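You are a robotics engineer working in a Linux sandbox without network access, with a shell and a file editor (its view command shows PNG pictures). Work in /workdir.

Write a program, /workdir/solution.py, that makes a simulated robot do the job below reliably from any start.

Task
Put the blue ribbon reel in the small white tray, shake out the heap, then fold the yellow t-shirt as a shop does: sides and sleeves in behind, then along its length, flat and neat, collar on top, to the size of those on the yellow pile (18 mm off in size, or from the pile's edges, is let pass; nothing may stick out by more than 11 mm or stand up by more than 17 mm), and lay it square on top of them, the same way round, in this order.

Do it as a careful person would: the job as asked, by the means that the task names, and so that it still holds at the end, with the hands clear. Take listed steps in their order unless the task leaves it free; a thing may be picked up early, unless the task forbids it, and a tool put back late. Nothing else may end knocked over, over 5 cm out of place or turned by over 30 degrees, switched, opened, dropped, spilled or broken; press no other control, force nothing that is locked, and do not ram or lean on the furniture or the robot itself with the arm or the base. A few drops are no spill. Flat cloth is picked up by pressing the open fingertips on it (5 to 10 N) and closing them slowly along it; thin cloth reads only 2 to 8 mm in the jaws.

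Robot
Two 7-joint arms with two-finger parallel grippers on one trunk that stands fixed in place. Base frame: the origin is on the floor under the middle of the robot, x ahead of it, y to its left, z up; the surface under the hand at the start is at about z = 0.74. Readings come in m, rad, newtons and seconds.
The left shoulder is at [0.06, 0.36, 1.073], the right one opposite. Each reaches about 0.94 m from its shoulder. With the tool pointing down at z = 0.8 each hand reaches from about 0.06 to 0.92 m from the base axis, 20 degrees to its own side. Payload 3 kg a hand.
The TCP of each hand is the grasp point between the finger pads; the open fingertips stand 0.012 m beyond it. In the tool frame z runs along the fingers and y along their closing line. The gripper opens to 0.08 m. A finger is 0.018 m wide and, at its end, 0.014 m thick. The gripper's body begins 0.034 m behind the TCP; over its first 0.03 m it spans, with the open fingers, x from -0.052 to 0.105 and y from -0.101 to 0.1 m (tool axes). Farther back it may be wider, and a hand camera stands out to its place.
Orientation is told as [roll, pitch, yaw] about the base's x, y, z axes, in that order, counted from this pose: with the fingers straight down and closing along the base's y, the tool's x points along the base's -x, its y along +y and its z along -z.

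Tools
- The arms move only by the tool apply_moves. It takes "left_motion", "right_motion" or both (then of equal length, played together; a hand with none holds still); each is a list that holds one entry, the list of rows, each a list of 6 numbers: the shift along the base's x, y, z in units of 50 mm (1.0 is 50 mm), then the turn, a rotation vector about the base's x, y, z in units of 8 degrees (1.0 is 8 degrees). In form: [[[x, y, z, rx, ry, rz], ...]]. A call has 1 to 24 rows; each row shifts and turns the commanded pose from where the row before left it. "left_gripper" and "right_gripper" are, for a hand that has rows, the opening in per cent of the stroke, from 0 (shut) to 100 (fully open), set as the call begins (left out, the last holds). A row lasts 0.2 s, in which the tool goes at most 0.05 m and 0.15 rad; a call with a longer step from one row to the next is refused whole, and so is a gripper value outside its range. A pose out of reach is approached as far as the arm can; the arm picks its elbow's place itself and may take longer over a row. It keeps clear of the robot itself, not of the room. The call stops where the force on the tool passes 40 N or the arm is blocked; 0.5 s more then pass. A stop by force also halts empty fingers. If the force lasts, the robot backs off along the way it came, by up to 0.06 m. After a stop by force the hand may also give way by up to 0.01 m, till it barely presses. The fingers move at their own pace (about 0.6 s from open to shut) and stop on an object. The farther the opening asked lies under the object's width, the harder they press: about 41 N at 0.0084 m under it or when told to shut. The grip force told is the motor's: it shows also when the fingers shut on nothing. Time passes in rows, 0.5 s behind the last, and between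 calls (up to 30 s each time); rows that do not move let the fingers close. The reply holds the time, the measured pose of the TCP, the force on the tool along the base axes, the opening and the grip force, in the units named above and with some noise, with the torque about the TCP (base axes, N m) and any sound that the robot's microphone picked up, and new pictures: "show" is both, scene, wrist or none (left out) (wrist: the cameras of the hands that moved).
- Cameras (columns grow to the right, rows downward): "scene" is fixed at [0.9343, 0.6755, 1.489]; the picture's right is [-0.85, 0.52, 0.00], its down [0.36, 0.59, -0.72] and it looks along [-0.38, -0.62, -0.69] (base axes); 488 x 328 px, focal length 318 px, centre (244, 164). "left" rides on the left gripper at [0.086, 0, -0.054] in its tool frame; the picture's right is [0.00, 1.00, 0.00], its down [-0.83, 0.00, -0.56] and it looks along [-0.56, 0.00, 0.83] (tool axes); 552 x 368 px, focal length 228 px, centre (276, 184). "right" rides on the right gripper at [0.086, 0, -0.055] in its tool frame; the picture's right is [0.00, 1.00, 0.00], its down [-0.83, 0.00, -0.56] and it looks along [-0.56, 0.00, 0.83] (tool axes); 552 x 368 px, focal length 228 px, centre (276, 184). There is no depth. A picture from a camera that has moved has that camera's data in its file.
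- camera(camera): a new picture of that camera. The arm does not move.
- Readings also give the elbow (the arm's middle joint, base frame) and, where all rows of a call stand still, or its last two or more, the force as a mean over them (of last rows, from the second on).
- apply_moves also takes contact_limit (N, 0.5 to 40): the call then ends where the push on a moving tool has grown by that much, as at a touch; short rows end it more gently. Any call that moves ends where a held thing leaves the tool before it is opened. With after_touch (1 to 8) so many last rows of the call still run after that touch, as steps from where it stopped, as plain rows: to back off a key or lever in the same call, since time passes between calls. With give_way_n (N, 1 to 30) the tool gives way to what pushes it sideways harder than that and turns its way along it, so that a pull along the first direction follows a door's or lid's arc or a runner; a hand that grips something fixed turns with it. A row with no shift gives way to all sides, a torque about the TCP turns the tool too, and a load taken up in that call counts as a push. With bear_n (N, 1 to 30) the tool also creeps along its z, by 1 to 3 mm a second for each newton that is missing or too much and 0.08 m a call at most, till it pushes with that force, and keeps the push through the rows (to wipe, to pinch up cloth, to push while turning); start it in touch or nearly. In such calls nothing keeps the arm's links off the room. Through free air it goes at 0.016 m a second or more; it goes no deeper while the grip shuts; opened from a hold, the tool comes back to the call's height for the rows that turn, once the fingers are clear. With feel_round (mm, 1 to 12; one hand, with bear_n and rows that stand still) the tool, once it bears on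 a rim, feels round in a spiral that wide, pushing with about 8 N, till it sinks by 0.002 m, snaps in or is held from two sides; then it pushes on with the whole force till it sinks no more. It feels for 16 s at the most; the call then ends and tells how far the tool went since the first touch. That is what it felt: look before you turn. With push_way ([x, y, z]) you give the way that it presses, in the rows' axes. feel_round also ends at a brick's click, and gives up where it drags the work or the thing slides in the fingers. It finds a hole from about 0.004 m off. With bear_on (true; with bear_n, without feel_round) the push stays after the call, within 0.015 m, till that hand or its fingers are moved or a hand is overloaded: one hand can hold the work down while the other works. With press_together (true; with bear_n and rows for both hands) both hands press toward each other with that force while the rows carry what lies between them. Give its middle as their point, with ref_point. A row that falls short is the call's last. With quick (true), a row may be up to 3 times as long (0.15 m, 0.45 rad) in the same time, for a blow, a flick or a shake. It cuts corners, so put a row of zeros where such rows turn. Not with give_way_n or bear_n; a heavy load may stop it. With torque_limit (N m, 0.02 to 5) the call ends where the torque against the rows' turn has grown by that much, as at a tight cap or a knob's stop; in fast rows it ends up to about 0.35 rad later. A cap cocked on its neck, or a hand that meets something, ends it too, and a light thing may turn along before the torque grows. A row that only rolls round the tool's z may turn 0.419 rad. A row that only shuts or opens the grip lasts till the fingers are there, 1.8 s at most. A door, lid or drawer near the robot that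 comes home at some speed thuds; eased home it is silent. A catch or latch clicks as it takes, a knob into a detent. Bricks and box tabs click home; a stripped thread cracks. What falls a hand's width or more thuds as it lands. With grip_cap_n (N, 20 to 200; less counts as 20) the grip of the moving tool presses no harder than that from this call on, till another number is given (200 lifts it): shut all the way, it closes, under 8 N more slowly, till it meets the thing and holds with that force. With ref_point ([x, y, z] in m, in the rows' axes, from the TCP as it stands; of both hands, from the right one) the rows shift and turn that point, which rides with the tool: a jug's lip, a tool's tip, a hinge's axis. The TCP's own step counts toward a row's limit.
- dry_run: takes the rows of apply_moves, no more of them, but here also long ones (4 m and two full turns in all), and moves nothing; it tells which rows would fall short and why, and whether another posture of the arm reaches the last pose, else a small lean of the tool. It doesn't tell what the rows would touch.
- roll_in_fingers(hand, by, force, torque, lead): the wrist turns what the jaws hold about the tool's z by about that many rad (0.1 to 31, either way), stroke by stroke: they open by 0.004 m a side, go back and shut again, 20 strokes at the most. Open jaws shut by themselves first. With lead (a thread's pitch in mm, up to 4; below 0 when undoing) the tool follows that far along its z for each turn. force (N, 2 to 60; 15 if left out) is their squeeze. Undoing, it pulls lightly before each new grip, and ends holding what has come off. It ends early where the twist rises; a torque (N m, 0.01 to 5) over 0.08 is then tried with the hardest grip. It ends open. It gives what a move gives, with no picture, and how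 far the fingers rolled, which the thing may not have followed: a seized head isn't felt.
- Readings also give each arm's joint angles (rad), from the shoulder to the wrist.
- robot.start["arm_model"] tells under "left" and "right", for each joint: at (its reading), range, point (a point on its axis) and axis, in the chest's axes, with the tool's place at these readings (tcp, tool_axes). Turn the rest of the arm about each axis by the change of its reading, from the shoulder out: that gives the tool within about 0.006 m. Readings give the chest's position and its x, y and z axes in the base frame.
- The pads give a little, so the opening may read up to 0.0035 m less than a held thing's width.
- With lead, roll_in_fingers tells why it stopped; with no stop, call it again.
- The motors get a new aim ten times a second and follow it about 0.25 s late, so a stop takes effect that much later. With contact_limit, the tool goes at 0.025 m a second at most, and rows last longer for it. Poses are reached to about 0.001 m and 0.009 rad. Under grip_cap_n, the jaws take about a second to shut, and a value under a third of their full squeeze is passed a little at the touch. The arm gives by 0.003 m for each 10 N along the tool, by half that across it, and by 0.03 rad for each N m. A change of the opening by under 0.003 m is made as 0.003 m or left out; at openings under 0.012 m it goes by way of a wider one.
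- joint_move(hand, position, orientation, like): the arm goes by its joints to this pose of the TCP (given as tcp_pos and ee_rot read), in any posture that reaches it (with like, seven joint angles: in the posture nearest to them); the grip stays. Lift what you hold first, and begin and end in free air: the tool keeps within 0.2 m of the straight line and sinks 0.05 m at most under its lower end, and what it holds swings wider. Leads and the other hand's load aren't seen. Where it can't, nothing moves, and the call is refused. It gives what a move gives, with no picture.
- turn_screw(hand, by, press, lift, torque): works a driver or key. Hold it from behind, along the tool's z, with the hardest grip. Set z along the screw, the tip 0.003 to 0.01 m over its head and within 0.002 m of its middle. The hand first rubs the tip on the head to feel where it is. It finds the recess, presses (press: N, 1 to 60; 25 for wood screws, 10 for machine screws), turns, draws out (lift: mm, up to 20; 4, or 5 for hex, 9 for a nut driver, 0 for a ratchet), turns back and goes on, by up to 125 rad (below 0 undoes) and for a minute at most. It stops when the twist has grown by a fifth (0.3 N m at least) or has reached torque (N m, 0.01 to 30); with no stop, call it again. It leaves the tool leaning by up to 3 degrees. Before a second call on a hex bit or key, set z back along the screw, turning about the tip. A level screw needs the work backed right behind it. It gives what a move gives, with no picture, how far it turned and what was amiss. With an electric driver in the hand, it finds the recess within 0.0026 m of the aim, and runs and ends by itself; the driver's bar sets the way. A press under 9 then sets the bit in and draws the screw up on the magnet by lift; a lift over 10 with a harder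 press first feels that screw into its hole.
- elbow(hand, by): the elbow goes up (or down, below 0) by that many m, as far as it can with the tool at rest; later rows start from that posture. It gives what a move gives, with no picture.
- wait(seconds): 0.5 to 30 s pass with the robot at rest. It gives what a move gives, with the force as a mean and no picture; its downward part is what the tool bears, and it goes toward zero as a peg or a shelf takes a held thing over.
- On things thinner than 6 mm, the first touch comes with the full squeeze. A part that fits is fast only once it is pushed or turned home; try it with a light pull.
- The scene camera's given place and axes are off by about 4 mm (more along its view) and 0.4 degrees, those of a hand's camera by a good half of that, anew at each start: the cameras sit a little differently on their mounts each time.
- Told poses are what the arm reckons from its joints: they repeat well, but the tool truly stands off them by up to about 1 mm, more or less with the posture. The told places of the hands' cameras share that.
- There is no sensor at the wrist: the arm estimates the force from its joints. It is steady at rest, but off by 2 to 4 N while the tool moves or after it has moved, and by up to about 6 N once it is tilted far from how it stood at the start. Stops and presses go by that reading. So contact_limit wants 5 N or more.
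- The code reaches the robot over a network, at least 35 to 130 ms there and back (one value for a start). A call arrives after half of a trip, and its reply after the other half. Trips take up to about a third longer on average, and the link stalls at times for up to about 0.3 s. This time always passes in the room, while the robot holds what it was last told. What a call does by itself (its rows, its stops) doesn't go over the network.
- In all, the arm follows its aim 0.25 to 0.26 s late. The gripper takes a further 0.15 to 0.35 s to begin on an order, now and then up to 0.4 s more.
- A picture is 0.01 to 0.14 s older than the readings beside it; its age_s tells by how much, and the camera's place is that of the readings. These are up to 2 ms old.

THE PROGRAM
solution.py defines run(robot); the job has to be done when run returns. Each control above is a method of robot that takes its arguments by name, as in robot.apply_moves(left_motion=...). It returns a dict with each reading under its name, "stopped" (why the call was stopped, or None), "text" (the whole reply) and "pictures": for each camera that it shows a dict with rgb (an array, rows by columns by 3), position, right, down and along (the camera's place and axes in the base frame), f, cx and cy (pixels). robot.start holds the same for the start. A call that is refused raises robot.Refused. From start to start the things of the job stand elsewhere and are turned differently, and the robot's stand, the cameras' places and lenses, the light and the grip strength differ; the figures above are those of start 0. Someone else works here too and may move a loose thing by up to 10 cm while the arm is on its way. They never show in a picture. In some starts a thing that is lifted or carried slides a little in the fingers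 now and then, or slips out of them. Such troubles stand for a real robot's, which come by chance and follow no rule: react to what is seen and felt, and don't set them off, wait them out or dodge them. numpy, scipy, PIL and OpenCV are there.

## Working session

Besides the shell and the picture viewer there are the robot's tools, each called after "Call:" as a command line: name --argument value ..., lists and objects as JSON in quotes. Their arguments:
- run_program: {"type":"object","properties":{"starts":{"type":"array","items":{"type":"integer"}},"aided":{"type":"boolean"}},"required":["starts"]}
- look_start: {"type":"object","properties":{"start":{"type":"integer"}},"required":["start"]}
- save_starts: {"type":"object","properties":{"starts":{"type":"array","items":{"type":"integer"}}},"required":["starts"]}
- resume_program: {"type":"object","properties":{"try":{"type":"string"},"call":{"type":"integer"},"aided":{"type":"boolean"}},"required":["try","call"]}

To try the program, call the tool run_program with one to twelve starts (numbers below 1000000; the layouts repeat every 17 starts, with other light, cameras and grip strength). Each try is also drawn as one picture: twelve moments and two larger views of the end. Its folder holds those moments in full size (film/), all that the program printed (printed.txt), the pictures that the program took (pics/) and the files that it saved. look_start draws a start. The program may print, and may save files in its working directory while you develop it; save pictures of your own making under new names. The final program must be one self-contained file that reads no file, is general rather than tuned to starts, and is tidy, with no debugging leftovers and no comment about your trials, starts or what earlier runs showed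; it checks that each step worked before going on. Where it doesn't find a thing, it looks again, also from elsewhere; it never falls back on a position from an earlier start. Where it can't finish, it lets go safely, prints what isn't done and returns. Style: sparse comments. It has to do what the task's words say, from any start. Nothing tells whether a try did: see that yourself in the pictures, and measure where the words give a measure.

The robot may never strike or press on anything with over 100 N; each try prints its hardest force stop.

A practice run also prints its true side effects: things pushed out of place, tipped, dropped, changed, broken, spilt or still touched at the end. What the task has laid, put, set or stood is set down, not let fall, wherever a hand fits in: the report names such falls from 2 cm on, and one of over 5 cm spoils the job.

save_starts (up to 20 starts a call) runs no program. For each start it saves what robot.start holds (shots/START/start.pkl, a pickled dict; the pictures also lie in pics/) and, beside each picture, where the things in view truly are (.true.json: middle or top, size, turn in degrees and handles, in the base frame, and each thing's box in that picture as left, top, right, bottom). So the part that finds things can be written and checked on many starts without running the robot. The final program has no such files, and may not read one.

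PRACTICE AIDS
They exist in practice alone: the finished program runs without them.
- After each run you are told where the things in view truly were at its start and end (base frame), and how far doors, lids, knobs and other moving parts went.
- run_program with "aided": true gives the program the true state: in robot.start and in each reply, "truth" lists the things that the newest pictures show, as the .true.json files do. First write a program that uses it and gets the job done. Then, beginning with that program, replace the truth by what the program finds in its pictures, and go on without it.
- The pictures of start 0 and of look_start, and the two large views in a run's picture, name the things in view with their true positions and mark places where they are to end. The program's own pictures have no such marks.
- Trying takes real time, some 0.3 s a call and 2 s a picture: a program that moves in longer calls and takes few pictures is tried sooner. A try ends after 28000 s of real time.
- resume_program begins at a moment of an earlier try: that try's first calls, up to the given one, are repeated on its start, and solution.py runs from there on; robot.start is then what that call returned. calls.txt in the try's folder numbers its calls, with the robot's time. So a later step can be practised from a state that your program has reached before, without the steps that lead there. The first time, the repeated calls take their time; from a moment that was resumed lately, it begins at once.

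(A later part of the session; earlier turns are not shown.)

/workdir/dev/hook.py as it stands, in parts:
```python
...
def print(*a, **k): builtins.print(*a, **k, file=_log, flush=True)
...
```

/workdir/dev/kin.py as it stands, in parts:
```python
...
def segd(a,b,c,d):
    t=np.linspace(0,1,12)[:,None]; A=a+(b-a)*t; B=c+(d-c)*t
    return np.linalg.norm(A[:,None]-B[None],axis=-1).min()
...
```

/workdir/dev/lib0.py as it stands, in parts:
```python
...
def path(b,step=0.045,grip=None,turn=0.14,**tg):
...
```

```bash
cd /workdir && cat > dev/cal.py <<'EOF'
import sys,pickle; sys.path.insert(0,'/workdir/dev')
import numpy as np, kin
np.set_printoptions(precision=3,suppress=True,linewidth=250)
def segs(hand,q):
    tcp,R,p,a=kin.fk(hand,q); z=R[:,2]; x=R[:,0]; y=R[:,1]; w=p[4]; f=a[4]*np.sign(a[4]@(w-p[3])); s=a[5]; top=tcp-z*0.207
    return {'upper':(p[1],p[3]),'elb':(p[3]-a[3]*.06,p[3]+a[3]*.06),'fore':(w-f*.33,w-f*.21),'axis':(w-f*.21,w-f*.05),'fork':(w-f*.2+s*.08,w-f*.06+s*.08),'cap':(w+s*.06,w+s*.061),'wrist':(w,w+1e-4),'l6':(w,top),'l7':(top-z*.045,top+z*.1),
            'hand':(tcp-z*.065-y*.075,tcp-z*.065+y*.075),'cam':(tcp-z*.065+x*.05,tcp-z*.065+x*.09)}
for run in sys.argv[1:]:
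  for t,s in pickle.load(open(f'/workdir/runs/{run}/rec.pkl','rb')):
    if not isinstance(t,tuple): continue
    L,R=segs('left',np.array(s['left_joint angles'])),segs('right',np.array(s['right_joint angles']))
    d=sorted((round(float(kin.segd(*l,*r)),3),kl,kr) for kl,l in L.items() for kr,r in R.items())
    print(str(t).ljust(38),' '.join('%s-%s %.3f |'%(b,c,a) for a,b,c in d[:6]))
EOF
python3 dev/cal.py 034_start5 032_start0
```

```text
((0.489, 0.155, 91.7), 'pinch')        l7-fork 0.123 | l7-cap 0.136 | l6-fork 0.148 | l6-cap 0.149 | l7-hand 0.181 | l7-axis 0.183 |
((0.489, 0.155, 91.7), 0)              l7-cap 0.136 | l6-cap 0.137 | hand-cap 0.149 | l7-hand 0.158 | l6-fork 0.162 | l7-fork 0.163 |
((0.489, 0.155, 91.7), 1)              l7-axis 0.125 | l7-fork 0.128 | l6-axis 0.138 | l6-fork 0.148 | l7-l6 0.151 | l7-wrist 0.151 |
((0.475, 0.26, 89), 'pinch')           l7-cap 0.126 | l6-cap 0.129 | l7-fork 0.135 | l6-fork 0.148 | l7-hand 0.171 | hand-hand 0.179 |
((0.475, 0.26, 89), 0)                 hand-cap 0.114 | hand-l7 0.139 | l7-hand 0.139 | hand-hand 0.147 | hand-l6 0.154 | hand-fork 0.158 |
((0.475, 0.26, 89), 'stop')            hand-cap 0.117 | l7-hand 0.145 | hand-l7 0.149 | hand-hand 0.153 | hand-l6 0.159 | hand-wrist 0.159 |
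((0.5, 0.21, 92), 'pinch')             l7-fork 0.120 | l7-cap 0.126 | l6-cap 0.131 | l6-fork 0.137 | l6-l6 0.181 | l6-wrist 0.181 |
((0.5, 0.21, 92), 0)                   hand-cap 0.123 | l7-cap 0.145 | l7-hand 0.150 | l6-cap 0.152 | hand-l6 0.155 | hand-wrist 0.155 |
((0.5, 0.21, 92), 1)                   l7-fork 0.094 | l6-fork 0.119 | l7-axis 0.124 | cap-fork 0.132 | l6-cap 0.133 | l7-cap 0.133 |
((0.475, 0.175, 88), 'pinch')          l7-fork 0.126 | l7-cap 0.129 | l6-cap 0.143 | l6-fork 0.152 | l7-hand 0.174 | l7-l6 0.180 |
((0.475, 0.175, 88), 0)                l6-cap 0.143 | l7-cap 0.143 | hand-cap 0.160 | l7-hand 0.162 | l7-fork 0.167 | l6-fork 0.168 |
((0.475, 0.175, 88), 1)                l7-axis 0.109 | l7-fork 0.123 | cap-fork 0.124 | l6-axis 0.127 | cap-cap 0.134 | l6-l6 0.139 |
((0.54, 0.226, 90), 'pinch')           axis-l7 0.117 | axis-l6 0.133 | l6-l6 0.145 | l6-l7 0.145 | wrist-l6 0.145 | wrist-l7 0.145 |
((0.54, 0.226, 90), 0)                 axis-l7 0.100 | axis-l6 0.117 | l6-l6 0.139 | l6-l7 0.139 | wrist-l6 0.139 | wrist-l7 0.139 |
((0.54, 0.226, 90), 'stop')            axis-l7 0.037 | axis-l6 0.067 | fork-l7 0.097 | fore-l7 0.101 | fork-l6 0.106 | l6-l7 0.107 |
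((0.5, 0.225, 90), 'pinch')            l7-cap 0.121 | l6-cap 0.123 | l7-fork 0.123 | l6-fork 0.137 | l7-hand 0.175 | l6-l6 0.177 |
((0.5, 0.225, 90), 'stop')             hand-cap 0.125 | l7-hand 0.154 | l7-cap 0.157 | hand-fork 0.159 | hand-hand 0.162 | hand-l6 0.163 |
((0.48, -0.134, -90), 'pinch')         l6-l7 0.173 | wrist-l7 0.173 | axis-l7 0.178 | l6-l6 0.178 | wrist-l6 0.178 | axis-l6 0.184 |
((0.48, -0.134, -90), 'stop')          l6-l7 0.198 | wrist-l7 0.198 | l6-l6 0.199 | wrist-l6 0.199 | axis-l7 0.201 | hand-hand 0.201 |
((0.54, -0.226, -90), 'pinch')         cap-fork 0.107 | fork-fork 0.113 | l7-fork 0.125 | cap-cap 0.129 | l7-axis 0.132 | l6-fork 0.144 |
((0.54, -0.226, -90), 0)               l7-fork 0.116 | cap-fork 0.125 | l7-axis 0.132 | l6-fork 0.140 | fork-fork 0.142 | l7-fore 0.142 |
((0.54, -0.226, -90), 'stop')          hand-cap 0.126 | l7-cap 0.148 | hand-fork 0.153 | l6-cap 0.156 | hand-l6 0.164 | hand-wrist 0.164 |
((0.465, 0.183, 20, 8, 0.1), 'stop')   l7-fork 0.073 | l6-fork 0.090 | l7-cap 0.139 | l6-cap 0.140 | l7-axis 0.149 | l6-axis 0.154 |
((0.465, 0.183, 28, 8, 0.1), 'pinch')  cap-cap 0.118 | cap-fork 0.123 | fork-fork 0.138 | fork-cap 0.140 | l6-fork 0.161 | l7-fork 0.161 |
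((0.465, 0.183, 28, 8, 0.1), 'stop')   l7-fork 0.166 | l6-fork 0.168 | l7-cap 0.177 | l6-cap 0.178 | cap-cap 0.201 | hand-hand 0.201 |
((0.465, 0.183, 20, 0, 0.1), 'pinch')  cap-cap 0.096 | fork-fork 0.107 | fork-cap 0.109 | cap-fork 0.113 | l7-fork 0.115 | l6-fork 0.123 |
((0.465, 0.183, 20, 0, 0.1), 0)        l7-cap 0.115 | l6-cap 0.116 | l7-fork 0.124 | l6-fork 0.125 | hand-cap 0.153 | hand-fork 0.166 |
((0.465, 0.183, 20, 0, 0.1), 1)        l7-fork 0.123 | l6-fork 0.130 | l6-cap 0.148 | l7-cap 0.148 | cap-cap 0.165 | cap-fork 0.171 |
((0.465, 0.183, 20, 0, 0.1), 2)        cap-fork 0.098 | cap-cap 0.109 | fork-fork 0.115 | l7-fork 0.122 | l6-fork 0.135 | l7-axis 0.138 |
((0.465, 0.183, 28, 0, 0.1), 'pinch')  l6-fork 0.162 | l7-fork 0.162 | l7-cap 0.178 | fork-fork 0.180 | l6-cap 0.181 | fork-cap 0.192 |
((0.465, 0.183, 28, 0, 0.1), 0)        l6-cap 0.127 | l7-cap 0.127 | l7-fork 0.131 | l6-fork 0.132 | hand-cap 0.161 | hand-fork 0.173 |
((0.465, 0.183, 28, 0, 0.1), 1)        l7-fork 0.146 | l6-fork 0.153 | l7-cap 0.173 | l6-cap 0.174 | cap-fork 0.201 | cap-cap 0.205 |
((0.465, 0.183, 28, 0, 0.1), 2)        cap-fork 0.146 | l7-fork 0.151 | l7-axis 0.162 | fork-fork 0.164 | cap-cap 0.166 | l6-fork 0.166 |
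((0.465, 0.183, 20, 16, 0.1), 'pinch') l7-fork 0.137 | l6-fork 0.142 | l6-cap 0.154 | l7-cap 0.154 | hand-hand 0.196 | hand-cap 0.201 |
((0.465, 0.183, 20, 16, 0.1), 'stop')  cap-hand 0.151 | fork-cap 0.159 | fork-fork 0.177 | cap-cap 0.184 | cap-l7 0.185 | fork-hand 0.192 |
((0.51, 0.183, 20, 8, 0.1), 'pinch')   l6-fork 0.124 | l7-fork 0.124 | l7-cap 0.141 | l6-cap 0.146 | fork-fork 0.151 | fork-cap 0.166 |
((0.51, 0.183, 20, 8, 0.1), 0)         hand-cap 0.117 | l7-cap 0.133 | hand-fork 0.138 | l6-cap 0.147 | l7-fork 0.148 | l6-fork 0.151 |
((0.51, 0.183, 20, 8, 0.1), 1)         l7-fork 0.132 | l6-fork 0.137 | l6-cap 0.153 | l7-cap 0.153 | cap-cap 0.182 | cap-fork 0.188 |
((0.51, 0.183, 20, 8, 0.1), 2)         cap-fork 0.131 | l7-fork 0.135 | cap-cap 0.140 | l7-axis 0.144 | fork-fork 0.148 | l6-fork 0.153 |
((0.51, 0.183, 28, 8, 0.1), 'pinch')   l6-fork 0.152 | l7-fork 0.152 | l7-cap 0.167 | l6-cap 0.172 | fork-fork 0.180 | hand-cap 0.189 |
((0.51, 0.183, 28, 8, 0.1), 0)         hand-cap 0.131 | hand-fork 0.151 | l7-cap 0.157 | l6-cap 0.170 | hand-l6 0.172 | hand-wrist 0.172 |
((0.51, 0.183, 28, 8, 0.1), 1)         l7-fork 0.166 | l6-fork 0.167 | l7-cap 0.181 | l6-cap 0.182 | hand-cap 0.204 | hand-hand 0.205 |
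((0.51, 0.183, 28, 8, 0.1), 2)         l7-fork 0.150 | l6-fork 0.167 | l7-axis 0.179 | l6-axis 0.187 | l7-cap 0.187 | l6-cap 0.188 |
((0.51, 0.183, 28, 0, 0.1), 'stop')    cap-cap 0.135 | cap-fork 0.137 | l7-fork 0.148 | l6-fork 0.152 | fork-fork 0.157 | l7-cap 0.160 |
((0.51, 0.13, 28, 8, 0.1), 'pinch')    l7-fork 0.160 | l6-fork 0.161 | l7-cap 0.179 | l6-cap 0.181 | fork-fork 0.198 | fork-cap 0.206 |
((0.51, 0.13, 28, 8, 0.1), 0)          hand-cap 0.167 | hand-fork 0.171 | l7-cap 0.174 | l7-fork 0.178 | l6-fork 0.180 | l6-cap 0.183 |
((0.51, 0.13, 28, 8, 0.1), 1)          l7-fork 0.172 | l6-fork 0.173 | l7-cap 0.185 | cap-cap 0.186 | l6-cap 0.186 | cap-fork 0.197 |
((0.51, 0.13, 28, 8, 0.1), 2)          cap-fork 0.148 | cap-cap 0.159 | l7-fork 0.161 | l6-fork 0.165 | fork-fork 0.177 | l7-cap 0.178 |
((0.54, 0.183, 28, 8, 0.1), 'pinch')   l6-fork 0.157 | l7-fork 0.157 | l7-cap 0.160 | l6-cap 0.169 | hand-cap 0.170 | hand-fork 0.177 |
((0.54, 0.183, 28, 8, 0.1), 0)         hand-cap 0.128 | hand-fork 0.150 | hand-l6 0.177 | hand-wrist 0.177 | l7-cap 0.179 | hand-l7 0.186 |
((0.54, 0.183, 28, 8, 0.1), 1)         l6-fork 0.187 | l7-fork 0.187 | l7-cap 0.194 | l6-cap 0.197 | hand-fork 0.203 | hand-cap 0.204 |
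((0.54, 0.183, 28, 8, 0.1), 2)         l7-fork 0.141 | l6-fork 0.149 | l7-cap 0.179 | l6-cap 0.181 | hand-hand 0.207 | l6-axis 0.207 |
((0.51, 0.235, 28, 8, 0.1), 'stop')    cap-cap 0.138 | l7-fork 0.148 | l6-fork 0.149 | l7-cap 0.151 | cap-fork 0.155 | hand-cap 0.157 |
```

```bash
cd /workdir && ls && wc -l src/*.py dev/*.py && cat src/a_motion.py
```

```text
dev
pics
runs
shots
solution.py
src
start0
   293 src/a_motion.py
   206 src/b_vision.py
   122 src/c_cloth.py
   334 src/d_bench.py
   322 src/e_shirt.py
    14 src/f_run.py
    13 dev/cal.py
    36 dev/e12.py
     9 dev/e14.py
    34 dev/e16.py
    21 dev/e17.py
    35 dev/e18.py
    37 dev/e19.py
    30 dev/e20.py
    28 dev/e21.py
    29 dev/e22.py
    23 dev/e23.py
     9 dev/e24.py
    24 dev/e25.py
    20 dev/e26.py
    18 dev/e27.py
    22 dev/e29.py
    28 dev/e32.py
    42 dev/e34.py
    34 dev/hook.py
    51 dev/kin.py
    96 dev/lib0.py
    13 dev/mont.py
    22 dev/off.py
    13 dev/plans.py
    36 dev/stereo.py
    13 dev/t_survey.py
    23 dev/tan2.py
    28 dev/tmap.py
    12 dev/tmap2.py
     7 dev/top.py
    58 dev/trace.py
    26 dev/util.py
    93 dev/x1.py
    78 dev/x2.py
    48 dev/x3.py
  2400 total
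"""Put the reel in the tray, shake out the yellow t-shirt, fold it and lay it on the pile."""
import re
from collections import namedtuple
from itertools import product

import cv2
import numpy as np
from scipy.spatial import cKDTree
from scipy.spatial.distance import cdist
from scipy.spatial.transform import Rotation

HANDS = ("left", "right")
SIDE = {"left": 1, "right": -1}
TABLE = 0.74
TIP = 0.012
UP = np.array([0.0, 0.0, 1.0])
STILL = np.zeros(6)
ROW_UNITS = np.array([0.05] * 3 + [np.radians(8)] * 3)


class Trouble(Exception):
    """A step did not work out."""


def other(hand):
    return "left" if hand == "right" else "right"


def hand_on(side):
    return "left" if side > 0 else "right"


def heading(degrees):
    return np.array([np.cos(np.radians(degrees)), np.sin(np.radians(degrees))])


def bearing(vector):
    return float(np.degrees(np.arctan2(vector[1], vector[0])))


def length(vectors):
    return np.linalg.norm(vectors, axis=-1)


def unit(vector):
    return np.asarray(vector, float) / np.maximum(length(vector), 1e-9)[..., None]


def wrap(degrees, period=360):
    return (degrees + period / 2) % period - period / 2


def at(point, z):
    return np.array([point[0], point[1], z])


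def turned(yaw=0.0, lean=0.0, towards=None):
    """Tool turned by yaw, its fingers leaning towards a bearing (by default that of the yaw)."""
    way = heading(yaw if towards is None else towards)
    tilt = Rotation.from_rotvec(np.multiply.outer(np.radians(lean), [way[1], -way[0], 0]))
    return tilt * Rotation.from_euler("z", yaw, degrees=True)


def from_shoulder(hand, point):
    return np.asarray(point) - np.array([0.06, 0.36 * SIDE[hand], 1.073])[:np.shape(point)[-1]]


def posture(hand, point, rotation):
    """Distance from shoulder to wrist, and the angle between forearm and tool."""
    axis = rotation.apply(-UP)
    flange = from_shoulder(hand, point) - 0.21 * axis
    axial = np.sum(flange * axis, -1)
    radial = length(flange - axial[..., None] * axis) - 0.088
    span = np.hypot(axial, radial)
    return span, np.arctan2(radial, axial) - elbow_angle(span)


def elbow_angle(span):
    return np.arccos(np.clip((span ** 2 + 0.0476) / (0.786 * span), -1, 1))


def strain(hand, point, rotation):
    """How near the arm is to being stretched out or doubled up in a pose; 1 is its limit."""
    span, bend = posture(hand, point, rotation)
    return np.max([span / 0.7, 1.315 - span / 0.7, 0.915 - bend / 3.5], 0)


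def bulk(hand, points, rotations):
    """Balls (centres, radius) that cover forearm and hand in each of the poses, with the elbow up."""
    up, jaw = rotations.apply(UP), rotations.apply([0, 0.075, 0])
    flange = forearm = from_shoulder(hand, points) + 0.21 * up
    for _ in range(4):
        left = unit(np.cross(up, forearm))
        wrist = flange + 0.088 * np.cross(up, left)
        slope = np.arcsin(unit(wrist)[:, 2:]) - elbow_angle(length(wrist))[:, None] - 0.21
        forearm = np.cos(slope) * unit(wrist * [1, 1, 0]) + np.sin(slope) * UP
    wrist += points - from_shoulder(hand, points)
    return ([(wrist, 0.05), (wrist + 0.05 * left, 0.045), (wrist - 0.22 * forearm, 0.06)]
            + [(wrist + 0.08 * left - back * forearm, 0.03) for back in (0.06, 0.12, 0.18)]
            + [(points + height * up, 0.045) for height in (0.12, 0.18, 0.25)]
            + [(points + 0.065 * up + part * jaw, 0.032) for part in (-1, 0, 1)])


def tandem(tips, yaws, sideways, before=None):
    """Poses with the two hands' fingertips close together, leaning so that both arms have room and are at ease."""
    poses, margins, balls, costs = [], [], [], []
    for hand in HANDS:
        leans, tilts = np.array(list(product(range(-27, 28, 3), range(-sideways[hand], sideways[hand] + 1, 4)))).T
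        rotations = turned(0, tilts, yaws[hand] + 90) * turned(yaws[hand], leans)
        points = tips[hand] + TIP * rotations.apply(UP)
        span, bend = posture(hand, points, rotations)
        poses.append((points, rotations))
        margins.append(np.min([(span - 0.245) / 0.03, (0.715 - span) / 0.015, (bend - 0.26) / 0.2], 0))
        balls.append(bulk(hand, points, rotations))
        change = 0 if before is None else np.degrees((rotations * before[hand][1].inv()).magnitude())
        costs.append(1e-4 * (leans ** 2 + tilts ** 2 + 2 * change ** 2))
    room = np.min([cdist(first, second) - one - two for (first, one), (second, two) in product(*balls)], 0)
    margin = np.minimum(np.minimum.outer(*margins), (room - 0.005) / 0.02)
    best = np.unravel_index(np.argmax(np.minimum(margin, 2) - np.add.outer(*costs)), margin.shape)
    station = {hand: (points[index], rotations[index]) for hand, (points, rotations), index in zip(HANDS, poses, best)}
    return station, margin[best]


def level(hand, point, yaw, best=0, least=-34, most=18):
    """Pose with both fingertips at one height, leaning as near to the best as the arm allows."""
    leans = np.arange(least, most + 1)
    costs = np.maximum(strain(hand, point, turned(yaw, leans)), 0.98) + 2e-4 * np.abs(leans - best)
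    return np.asarray(point, float), turned(yaw, leans[np.argmin(costs)])


def stage_of(hand, point, rotation):
    """A pose as place, lean and yaw, the yaw counted the way round that the wrist can go."""
    axis = rotation.apply(UP)
    lean = unit(np.cross(UP, axis)) * np.arccos(np.clip(axis[2], -1, 1))
    yaw = np.degrees((Rotation.from_rotvec(-lean) * rotation).as_rotvec()[2])
    middle = -40 * SIDE[hand]
    return np.r_[point, lean[:2], np.radians(middle + wrap(yaw - middle))]


def rotation_of(stages):
    return Rotation.from_rotvec(stages[..., 3:] * [1, 1, 0]) * Rotation.from_rotvec(stages[..., 3:] * [0, 0, 1])


def eased(hand, stage):
    """The stage, leaned to or from the shoulder as far as the arm needs."""
    out = unit(from_shoulder(hand, stage[:2]))
    extra = np.radians(np.arange(-35, 55, 0.5))
    choices = stage + np.outer(extra, [0, 0, 0, out[1], -out[0], 0])
    costs = np.maximum(strain(hand, stage[:3], rotation_of(choices)), 0.985) + 1e-3 * np.abs(extra)
    return choices[np.argmin(costs)]


def rows_between(stages):
    turns = rotation_of(stages)
    return np.hstack([np.diff(stages[:, :3], axis=0), (turns[1:] * turns[:-1].inv()).as_rotvec()])


def lifted(poses, z):
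    return {hand: (at(point, z), rotation) for hand, (point, rotation) in poses.items()}


class Arms:
    """Moves, grips and pictures. A station is {hand: (point, rotation or None)} in base coordinates."""

    def __init__(self, robot):
        self.robot = robot
        self.state = robot.wait(seconds=0.5)

    def position(self, hand):
        return np.array(self.state[hand + "_tcp_pos"])

    def rotation(self, hand):
        return Rotation.from_euler("xyz", self.state[hand + "_ee_rot"])

    def gap(self, hand):
        return self.state[hand + "_finger_gap"]

    def holding(self, hands):
        return all(0.0008 < self.gap(hand) < 0.02 for hand in hands)

    def picture(self, camera):
        return self.robot.camera(camera=camera)["pictures"][camera]

    def play(self, rows, grip=None, **options):
        """Run rows (m, rad) for one or both hands; returns why they were stopped, if they were."""
        for first in range(0, max(map(len, rows.values())), 24):
            call = dict(options)
            for hand, steps in rows.items():
                call[hand + "_motion"] = [(np.array(steps[first:first + 24]) / ROW_UNITS).tolist()]
                if grip is not None:
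                    call[hand + "_gripper"] = float(grip)
            try:
                self.state = self.robot.apply_moves(**call)
            except self.robot.Refused as refusal:
                raise Trouble(f"a move was refused: {refusal}") from refusal
            if self.state["stopped"]:
                return self.state["stopped"]
        return None

    def track(self, stations, step):
        """Stages for each hand from where it is through the stations, one for each row."""
        now = {hand: stage_of(hand, self.position(hand), self.rotation(hand)) for hand in stations[0]}
        track = {hand: [stage] for hand, stage in now.items()}
        for station in stations:
            legs = {}
            for hand, (point, rotation) in station.items():
                goal = np.r_[point, now[hand][3:]] if rotation is None else stage_of(hand, point, rotation)
                between = np.linspace(now[hand], goal, 13)[1:]
                legs[hand] = np.array([track[hand][-1]] + [eased(hand, stage) for stage in between])
                now[hand] = goal
            rows = np.array([rows_between(leg) for leg in legs.values()])
            effort = np.maximum(length(rows[..., :3]) / step, length(rows[..., 3:]) / 0.135).max(0)
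            spent = np.r_[0, np.cumsum(effort + 1e-6)]
            marks = np.linspace(0, spent[-1], int(np.ceil(spent[-1])) + 1)[1:]
            for hand, leg in legs.items():
                track[hand] += list(np.column_stack([np.interp(marks, spent, values) for values in leg.T]))
        return {hand: np.array(stages) for hand, stages in track.items()}

    def move(self, *stations, grip=None, step=0.047, **options):
        """Go through the stations and check the arrival."""
        track = self.track(stations, step)
        stopped = self.play({hand: rows_between(stages) for hand, stages in track.items()}, grip, **options)
        if stopped:
            raise Trouble(f"a move was stopped: {stopped}")
        for hand, stages in track.items():
            twist = (rotation_of(stages[-1]) * self.rotation(hand).inv()).magnitude()
            if length(stages[-1, :3] - self.position(hand)) > 0.015 or twist > 0.25:
                raise Trouble(f"the {hand} hand did not arrive")

    def shortfall(self, *stations):
        """How badly the arms would fall short on the way through the stations; 0 if not at all."""
        call = {}
        for hand in stations[0]:
            stages = [stage_of(hand, *station[hand]) for station in stations]
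            lead_in = np.linspace(stage_of(hand, self.position(hand), self.rotation(hand)), stages[0], 5)
            stages = np.array([eased(hand, stage) for stage in [*lead_in, *stages[1:]]])
            call[hand + "_motion"] = [(rows_between(stages) / ROW_UNITS).tolist()]
        faults = re.findall(r"short: row ([\d, ]+).*?short by ([\d.]+) m", self.robot.dry_run(**call)["text"])
        return sum((1 + rows.count(",")) * (0.005 + float(metres)) for rows, metres in faults)

    def carry(self, *stations, step=0.047):
        self.move(*stations, step=step)
        if not self.holding(stations[0]):
            raise Trouble("the shirt slipped out of a hand")

    def shifted(self, shift, hands=HANDS):
        return {hand: (self.position(hand) + shift, None) for hand in hands}

    def grip(self, hands, opening, rows=4, **options):
        return self.play({hand: [STILL] * rows for hand in hands}, opening, **options)

    def rise(self, hands, z, grip=None):
        low = {hand: (at(self.position(hand), z), None) for hand in hands if self.position(hand)[2] < z - 0.01}
        if low:
            self.move(low, grip=grip)

    def right_elbows(self):
        """Bring elbows that have wandered sideways back over their arms."""
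        for hand in HANDS:
            across = heading(bearing(from_shoulder(hand, self.position(hand))) + 90)
            if abs(from_shoulder(hand, self.state[hand + "_elbow"])[:2] @ across) > 0.06:
                self.state = self.robot.elbow(hand=hand, by=0.3)

    def reset(self, hand):
        """Take the arm by its joints to a plain posture in front of its shoulder."""
        try:
            self.state = self.robot.joint_move(hand=hand, position=[0.5, 0.36 * SIDE[hand], 1.07],
                                               orientation=[0, 0, 0], like=[0, -0.3, 0, 2.4, 0, 1.0, 0])
        except self.robot.Refused as refusal:
            print(f"The {hand} arm keeps its posture: {refusal}")

    def pinch(self, poses, opening, clear=0.011, force=7):
        """Press the open fingertips on the cloth and close them along it."""
        def above(height):
            return {hand: (point + rotation.apply(UP) * height / rotation.apply(UP)[2], rotation)
                    for hand, (point, rotation) in poses.items()}

        self.move(above(0.11), above(clear + 0.025), above(clear + 0.01), above(clear), grip=opening)
        for _ in range(4):
            self.grip(poses, None, bear_n=force)
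            if all(self.state[hand + "_ft_force"][2] > 4 or self.position(hand)[2] < point[2] + 0.004
                   for hand, (point, _) in poses.items()):
                break
        self.grip(poses, 0, bear_n=force)
        if not self.holding(poses):
            raise Trouble("a pinch came up empty")

    def shake(self, hands, times=2):
        swing = np.array([0.05, 0, 0.075, 0, 0, 0])
        rows = [-swing, STILL, swing, STILL] * times + [STILL] * 2
        self.play({hand: rows for hand in hands}, quick=True)
        if not self.holding(hands):
            raise Trouble("the shirt slipped out of a hand")
```

```bash
cd /workdir && cat src/b_vision.py src/c_cloth.py
```

```text
CELL = 0.002
ORIGIN = np.array([0.1, -1.2])
SHAPE = (560, 1020)
GRID = ORIGIN + CELL * np.stack(np.indices(SHAPE), -1)
MAT_SIZE = np.array([0.30, 0.25])
PILE_SIZE = np.array([0.244, 0.215])
PILE_TOP = TABLE + 0.049
REEL_HEIGHT = 0.022
CORNERS = np.array([[1, 1], [-1, 1], [-1, -1], [1, -1]])

Box = namedtuple("Box", "centre yaw size")


def cells(points):
    """Base points as (column, row) of the map."""
    return ((np.asarray(points) - ORIGIN) / CELL)[..., ::-1]


def places(columns_rows):
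    return ORIGIN + CELL * np.asarray(columns_rows, float)[..., ::-1]


def disc(radius):
    size = 2 * int(round(radius / CELL)) + 1
    return cv2.getStructuringElement(cv2.MORPH_ELLIPSE, (size, size))


def grown(mask, by):
    change = cv2.dilate if by > 0 else cv2.erode
    return change(mask.astype("u1"), disc(abs(by))) > 0


def painted(polygon):
    mask = np.zeros(SHAPE, "u1")
    cv2.fillPoly(mask, [np.round(cells(polygon) * 8).astype("i4")], 1, shift=3)
    return mask > 0


def axes(yaw):
    return np.array([heading(yaw), heading(yaw + 90)])


def corners(box, margin=0.0):
    return placed(box, CORNERS * (box.size / 2 + margin))


def outlines(mask, least=0.0):
    """Outlines of a mask's patches in base coordinates, the largest first."""
    found = cv2.findContours(mask.astype("u1"), cv2.RETR_EXTERNAL, cv2.CHAIN_APPROX_NONE)[0]
    found = [line for line in found if cv2.contourArea(line) * CELL ** 2 > least]
    return [places(line[:, 0]) for line in sorted(found, key=cv2.contourArea, reverse=True)]


def bounds(points, yaw):
    local = points @ axes(yaw).T
    low, high = local.min(0), local.max(0)
    return Box((low + high) / 2 @ axes(yaw), yaw, high - low)


def enclosing(points, near_yaw=0.0):
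    """The least rectangle round the points, its yaw within 45 degrees of the one given."""
    yaw = cv2.minAreaRect(np.asarray(points, "f4"))[2]
    return bounds(points, near_yaw + wrap(yaw - near_yaw, 90))


def local(frame, points):
    return (np.asarray(points) - frame.centre) @ axes(frame.yaw).T


def placed(frame, points):
    return frame.centre + np.asarray(points) @ axes(frame.yaw)


def distance_to(box, points):
    return length(np.maximum(np.abs(local(box, points)) - box.size / 2, 0))


def along(polygon, step):
    """Evenly spaced points round a polygon and its outward normals there."""
    closed = np.vstack([polygon, polygon[:1]])
    run = np.r_[0, np.cumsum(length(np.diff(closed, axis=0)))]
    points = np.column_stack([np.interp(np.arange(0, run[-1], step), run, closed[:, k]) for k in (0, 1)])
    reach = max(1, int(round(0.008 / step)))
    tangents = np.roll(points, -reach, 0) - np.roll(points, reach, 0)
    normals = tangents[:, ::-1] * [1, -1] / np.maximum(length(tangents), 1e-9)[:, None]
    return points, normals * np.sign(np.sum(normals * (points - points.mean(0))))


def settle(edge, line, centre, yaw):
    """Draw a shape's edge (points, normals) onto a seen outline; also tells how much of it then matches."""
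    seen, normals = along(line, 0.003)
    tree = cKDTree(np.hstack([seen, 0.025 * normals]))
    for limit in (0.03, 0.03, 0.025, 0.02, 0.02, 0.015, 0.015, 0.012, 0.012):
        points, outward = centre + edge[0] @ axes(yaw), edge[1] @ axes(yaw)
        distance, index = tree.query(np.hstack([points, 0.025 * outward]))
        weight = np.clip(1 - (distance / limit) ** 2, 0, 1)
        pivot = points.mean(0)
        arm = points - pivot
        slopes = np.column_stack([outward, arm[:, 0] * outward[:, 1] - arm[:, 1] * outward[:, 0]])
        errors = np.sum((seen[index] - points) * outward, axis=1)
        normal = (slopes.T * weight) @ slopes + np.diag([0.5, 0.5, 0.005])
        change = np.linalg.solve(normal, (slopes.T * weight) @ errors)
        turn = np.degrees(change[2])
        centre, yaw = pivot + change[:2] + (centre - pivot) @ axes(turn), yaw + turn
    return centre, wrap(yaw), np.mean(distance < 0.015)


class Map:
    """A wrist picture as it falls on a level plane, sorted by colour."""

    def __init__(self, picture, z, held=False):
        offset = np.dstack([GRID, np.full(SHAPE, z)]) - picture["position"]
        depth = np.maximum(offset @ picture["along"], 1e-6)
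        right, down = offset @ picture["right"] / depth, offset @ picture["down"] / depth
        column = picture["cx"] + picture["f"] * right - 0.5
        row = picture["cy"] + picture["f"] * down - 0.5
        height, width = picture["rgb"].shape[:2]
        fingers = down > 0.07 if held else (down > 0.24) & (np.abs(right) > 0.27)
        self.seen = (column > 1) & (column < width - 2) & (row > 1) & (row < height - 2) & ~fingers
        smooth = cv2.GaussianBlur(picture["rgb"].astype("f4"), (0, 0), 0.7)
        self.rgb = cv2.remap(smooth, column.astype("f4"), row.astype("f4"), cv2.INTER_LINEAR)
        self.log = np.log(self.rgb + 4)
        self.warm = self.log[..., 1] - self.log[..., 2]
        self.green = self.log[..., 1] - self.log[..., 0]
        self.yellowness = np.minimum(self.warm + 2 * self.green, self.warm - 0.2)
        self.yellow = self.seen & (self.yellowness > 0.21)
        self.pink = self.seen & (self.warm < 0) & (self.green < -0.45)
        self.grey = self.seen & (np.abs(self.warm) < 0.25) & (np.abs(self.green) < 0.17)
        self.light = self.rgb.min(2)


def agreed(maps, test):
    """Where every map that sees a place passes the test."""
    passed = [test(view) | ~view.seen for view in maps]
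    return np.all(passed, 0) & np.any([view.seen for view in maps], 0)


def find_pile(picture):
    """The mat, the top shirt on it (both with their yaw towards its collar) and how sure that is; or None."""
    low, high = Map(picture, TABLE + 0.008), Map(picture, PILE_TOP - 0.004)
    found = []
    for line in outlines(low.yellow | low.pink, 0.025):
        patch = painted(cv2.convexHull(line.astype("f4"))[:, 0])
        tops = outlines((high.yellow | high.pink) & grown(patch, 0.03), 0.02)
        if not tops or low.grey[grown(patch, 0.012) & ~grown(patch, 0.004)].mean() < 0.25:
            continue
        top = enclosing(tops[0])
        whole = grown(patch, 0.005) | (low.grey & grown(patch, 0.06))
        rim = outlines(grown(grown(whole, -0.005), 0.005))[0]
        shape = corners(Box(np.zeros(2), 0, MAT_SIZE))
        centre, yaw, match = max((settle(along(shape, 0.006), rim, top.centre, top.yaw + turn) for turn in (0, 90)),
                                 key=lambda fit: fit[2])
        flower = high.pink & painted(corners(top))
        if flower.sum() > 100 and match > 0.5:
            if (GRID[flower].mean(0) - top.centre) @ heading(yaw) > 0:
                yaw = wrap(yaw + 180)
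            found.append((Box(centre, yaw, MAT_SIZE), bounds(tops[0], yaw), match))
    return max(found, key=lambda pile: pile[2], default=None)


def find_edge(maps, axis, span, stretch):
    """The first clear line across an axis on the way through span, seen along stretch."""
    index = np.arange(*np.round((np.array(span) - ORIGIN[axis]) / CELL).astype(int),
                      1 if span[1] > span[0] else -1)
    first, last = np.round((np.array(stretch) - ORIGIN[1 - axis]) / CELL).astype(int)
    hits = looks = 0
    for view in maps:
        log, seen = np.moveaxis(view.log, axis, 0), np.moveaxis(view.seen, axis, 0)
        log = cv2.blur(np.ascontiguousarray(log), (9, 3))
        change = (log[index + 4] - log[index - 4])[:, first:last]
        valid = (seen[index + 5] & seen[index - 5])[:, first:last]
        size = np.abs(change[..., 1] - change[..., 2]) + 0.5 * np.abs(change[..., 1])
        hits = hits + (np.minimum(size / 0.12, 1) * valid).sum(1)
        looks = looks + valid.sum(1)
    score = hits / np.maximum(looks, 60)
    if score.max() < 0.5:
        return None
    start = int(np.argmax(score > 0.85 * score.max()))
    return ORIGIN[axis] + CELL * index[start + int(np.argmax(score[start:start + 8]))]


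def find_reel(picture, z, region):
    """Middle of the white flange with its dark bore, and how clearly it shows."""
    view = Map(picture, z)
    light = cv2.blur(view.light, (3, 3))
    flange = np.full(SHAPE, 255, "f4")
    for angle in range(0, 360, 30):
        shift = np.round(0.016 * heading(angle) / CELL).astype(int)
        flange = np.minimum(flange, np.roll(light * view.seen, shift, (0, 1)))
    score = np.where(region & view.seen, (flange - light) / np.percentile(light[view.seen], 99.9), 0)
    best = np.unravel_index(np.argmax(score), SHAPE)
    return GRID[best], score[best]


def find_tray(picture, region, held=False):
    view = Map(picture, TABLE + 0.016, held)
    white = view.grey & region
    found = []
    for line in outlines(grown(grown(white, 0.006), -0.006), 0.007):
        box = enclosing(line)
        inside = painted(corners(box, -0.01))
        if np.abs(box.size - 0.12).max() < 0.025 and view.seen[painted(corners(box))].mean() > 0.9:
            found.append((np.median(view.light[inside]), box))
    return max(found, key=lambda item: item[0])[1] if found else None


# Half the outline of the flat shirt: from its middle towards the collar, and sideways.
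HALF_SHIRT = np.array([[0.225, 0.0], [0.2375, 0.055], [0.196, 0.155], [0.108, 0.263], [0.035, 0.21],
                       [0.05, 0.173], [-0.2375, 0.168], [-0.2375, 0.0]])
SHIRT = np.vstack([HALF_SHIRT, HALF_SHIRT[-2:0:-1] * [1, -1]])
SHIRT_LENGTH = 0.485
FOLD = 0.099
STRIP_WIDTH = 0.205
# Places to hold it by: where they lie on the outline, and which way is outwards there.
MARKS = {"shoulder": ([0.219, FOLD], [1, 0]), "hem": ([-0.2375, FOLD], [-1, 0]),
         "corner": ([-0.2375, 0.168], [-1, 1]), "cuff": ([0.108, 0.263], [0.1, 1])}
PRINT = np.array([0.082, 0.0])
INSET = 0.018

Lie = namedtuple("Lie", "centre yaw match overlap")
Grasp = namedtuple("Grasp", "own spot doubt")


def area(mask):
    return mask.sum() * CELL ** 2


def covered(mask, points):
    columns, rows = np.round(cells(points)).astype(int).T
    return mask[np.clip(rows, 0, SHAPE[0] - 1), np.clip(columns, 0, SHAPE[1] - 1)]


def sharpness(mask, points):
    """How little cloth lies round each of the points."""
    kernel = disc(0.05).astype("f4")
    return 1 - covered(cv2.filter2D(mask.astype("f4"), -1, kernel / kernel.sum()), points)


def inside_tip(mask, point):
    """Where to pinch the corner of the cloth that lies at a point of its outline."""
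    cloth = GRID[mask]
    return point + 0.023 * unit(cloth[length(cloth - point) < 0.04].mean(0) - point)


def inside_edge(mask, point, outward):
    """Where to pinch the edge of the cloth that lies about at a point."""
    probes = point + np.outer(np.arange(-0.08, 0.08, 0.001), outward)
    probes = probes[covered(mask, probes)]
    return probes[-1] - INSET * outward if len(probes) else point


def farthest(line, direction):
    return line[np.argmax(line @ unit(direction))]


def folded(side):
    """Outline of the shirt with one side folded away."""
    shape = SHIRT.copy()
    shape[:, 1] = side * np.minimum(side * shape[:, 1], FOLD + 0.005)
    return shape


def settled_lie(mask, shape, centre, yaw):
    centre, yaw, match = settle(along(shape, 0.006), outlines(mask)[0], centre, yaw)
    flat = painted(centre + shape @ axes(yaw))
    return Lie(centre, yaw, match, (flat & mask).sum() / (flat | mask).sum())


def fit_shirt(mask, shape=SHIRT):
    """The way a flat shirt would lie to match most of the patch's outline."""
    coarse, size = 3 * CELL, 60
    small = cv2.resize(mask[:558].astype("f4"), None, fx=1 / 3, fy=1 / 3, interpolation=cv2.INTER_AREA)
    trials = []
    for yaw in range(0, 360, 6):
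        flat = np.zeros((2 * size + 1,) * 2, "u1")
        cv2.fillPoly(flat, [np.round(shape @ axes(yaw) / coarse + size)[:, ::-1].astype("i4")], 1)
        flat = flat.astype("f4")
        pattern = 1.06 * flat - cv2.GaussianBlur(flat, (0, 0), 3)
        score = cv2.matchTemplate(np.pad(small, size), pattern, cv2.TM_CCORR)
        place = np.array(np.unravel_index(score.argmax(), score.shape))
        trials.append((score.max(), ORIGIN + CELL + coarse * place, yaw))
    trials.sort(key=lambda trial: -trial[0])
    lies = [settled_lie(mask, shape, centre, yaw) for _, centre, yaw in trials[:12]]
    return max(lies, key=lambda lie: lie.match + lie.overlap)


def shows_print(flower, lie):
    return area(flower & (length(GRID - placed(lie, PRINT)) < 0.085)) > 0.0001


def find_grasp(mask, lie, mark, side):
    """Where to pinch a mark of the shirt, going by the outline round about it."""
    point, outward = np.array(MARKS[mark]) * [1, side]
    line = outlines(mask)[0]
    points, normals = along(SHIRT, 0.004)
    close = length(points - point) < (0.15 if mark == "shoulder" else 0.11)
    near = Lie(*settle((points[close], normals[close]), line, lie.centre, lie.yaw), lie.overlap)
    guess, way = placed(near, point), unit(outward) @ axes(near.yaw)
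    if mark in ("shoulder", "hem"):
        spot = inside_edge(mask, guess, way)
    else:
        spot = inside_tip(mask, line[np.argmax(line @ way - 0.5 * length(line - guess))])
    own = point - INSET * unit(outward)
    return Grasp(own, spot, 1 - near.match + 5 * length(spot - placed(near, own)))


def edge_line(mask, frame, side, stretch=(-0.2, 0.17)):
    """Slope and offset, within a frame, of the cloth's edge on one side, and how far it strays from straight."""
    points = local(frame, outlines(mask)[0])
    points = points[(points[:, 1] * side > 0.04) & (points[:, 0] > stretch[0]) & (points[:, 0] < stretch[1])]
    if len(points) < 20:
        raise Trouble("an edge of the shirt was not found")
    fit = np.polyfit(*points.T, 1)
    return fit, np.abs(np.polyval(fit, points[:, 0]) - points[:, 1]).max()


def find_strip(mask, yaw):
    """The shirt with both sides folded in, and how far it is from a true rectangle."""
    line = outlines(mask)[0]
    box = enclosing(line, yaw)
    (upper, stray_up), (lower, stray_down) = (edge_line(mask, box, side) for side in (1, -1))
    slope, offset = (upper + lower) / 2
    taper, width = upper - lower
    strip = Box(placed(box, [0, offset]), box.yaw + np.degrees(slope), np.array([box.size[0], width]))
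    beyond = np.abs(local(strip, line)[:, 1]).max() - width / 2
    return strip, max(stray_up, stray_down, beyond, abs(taper) * box.size[0] / 2)
```

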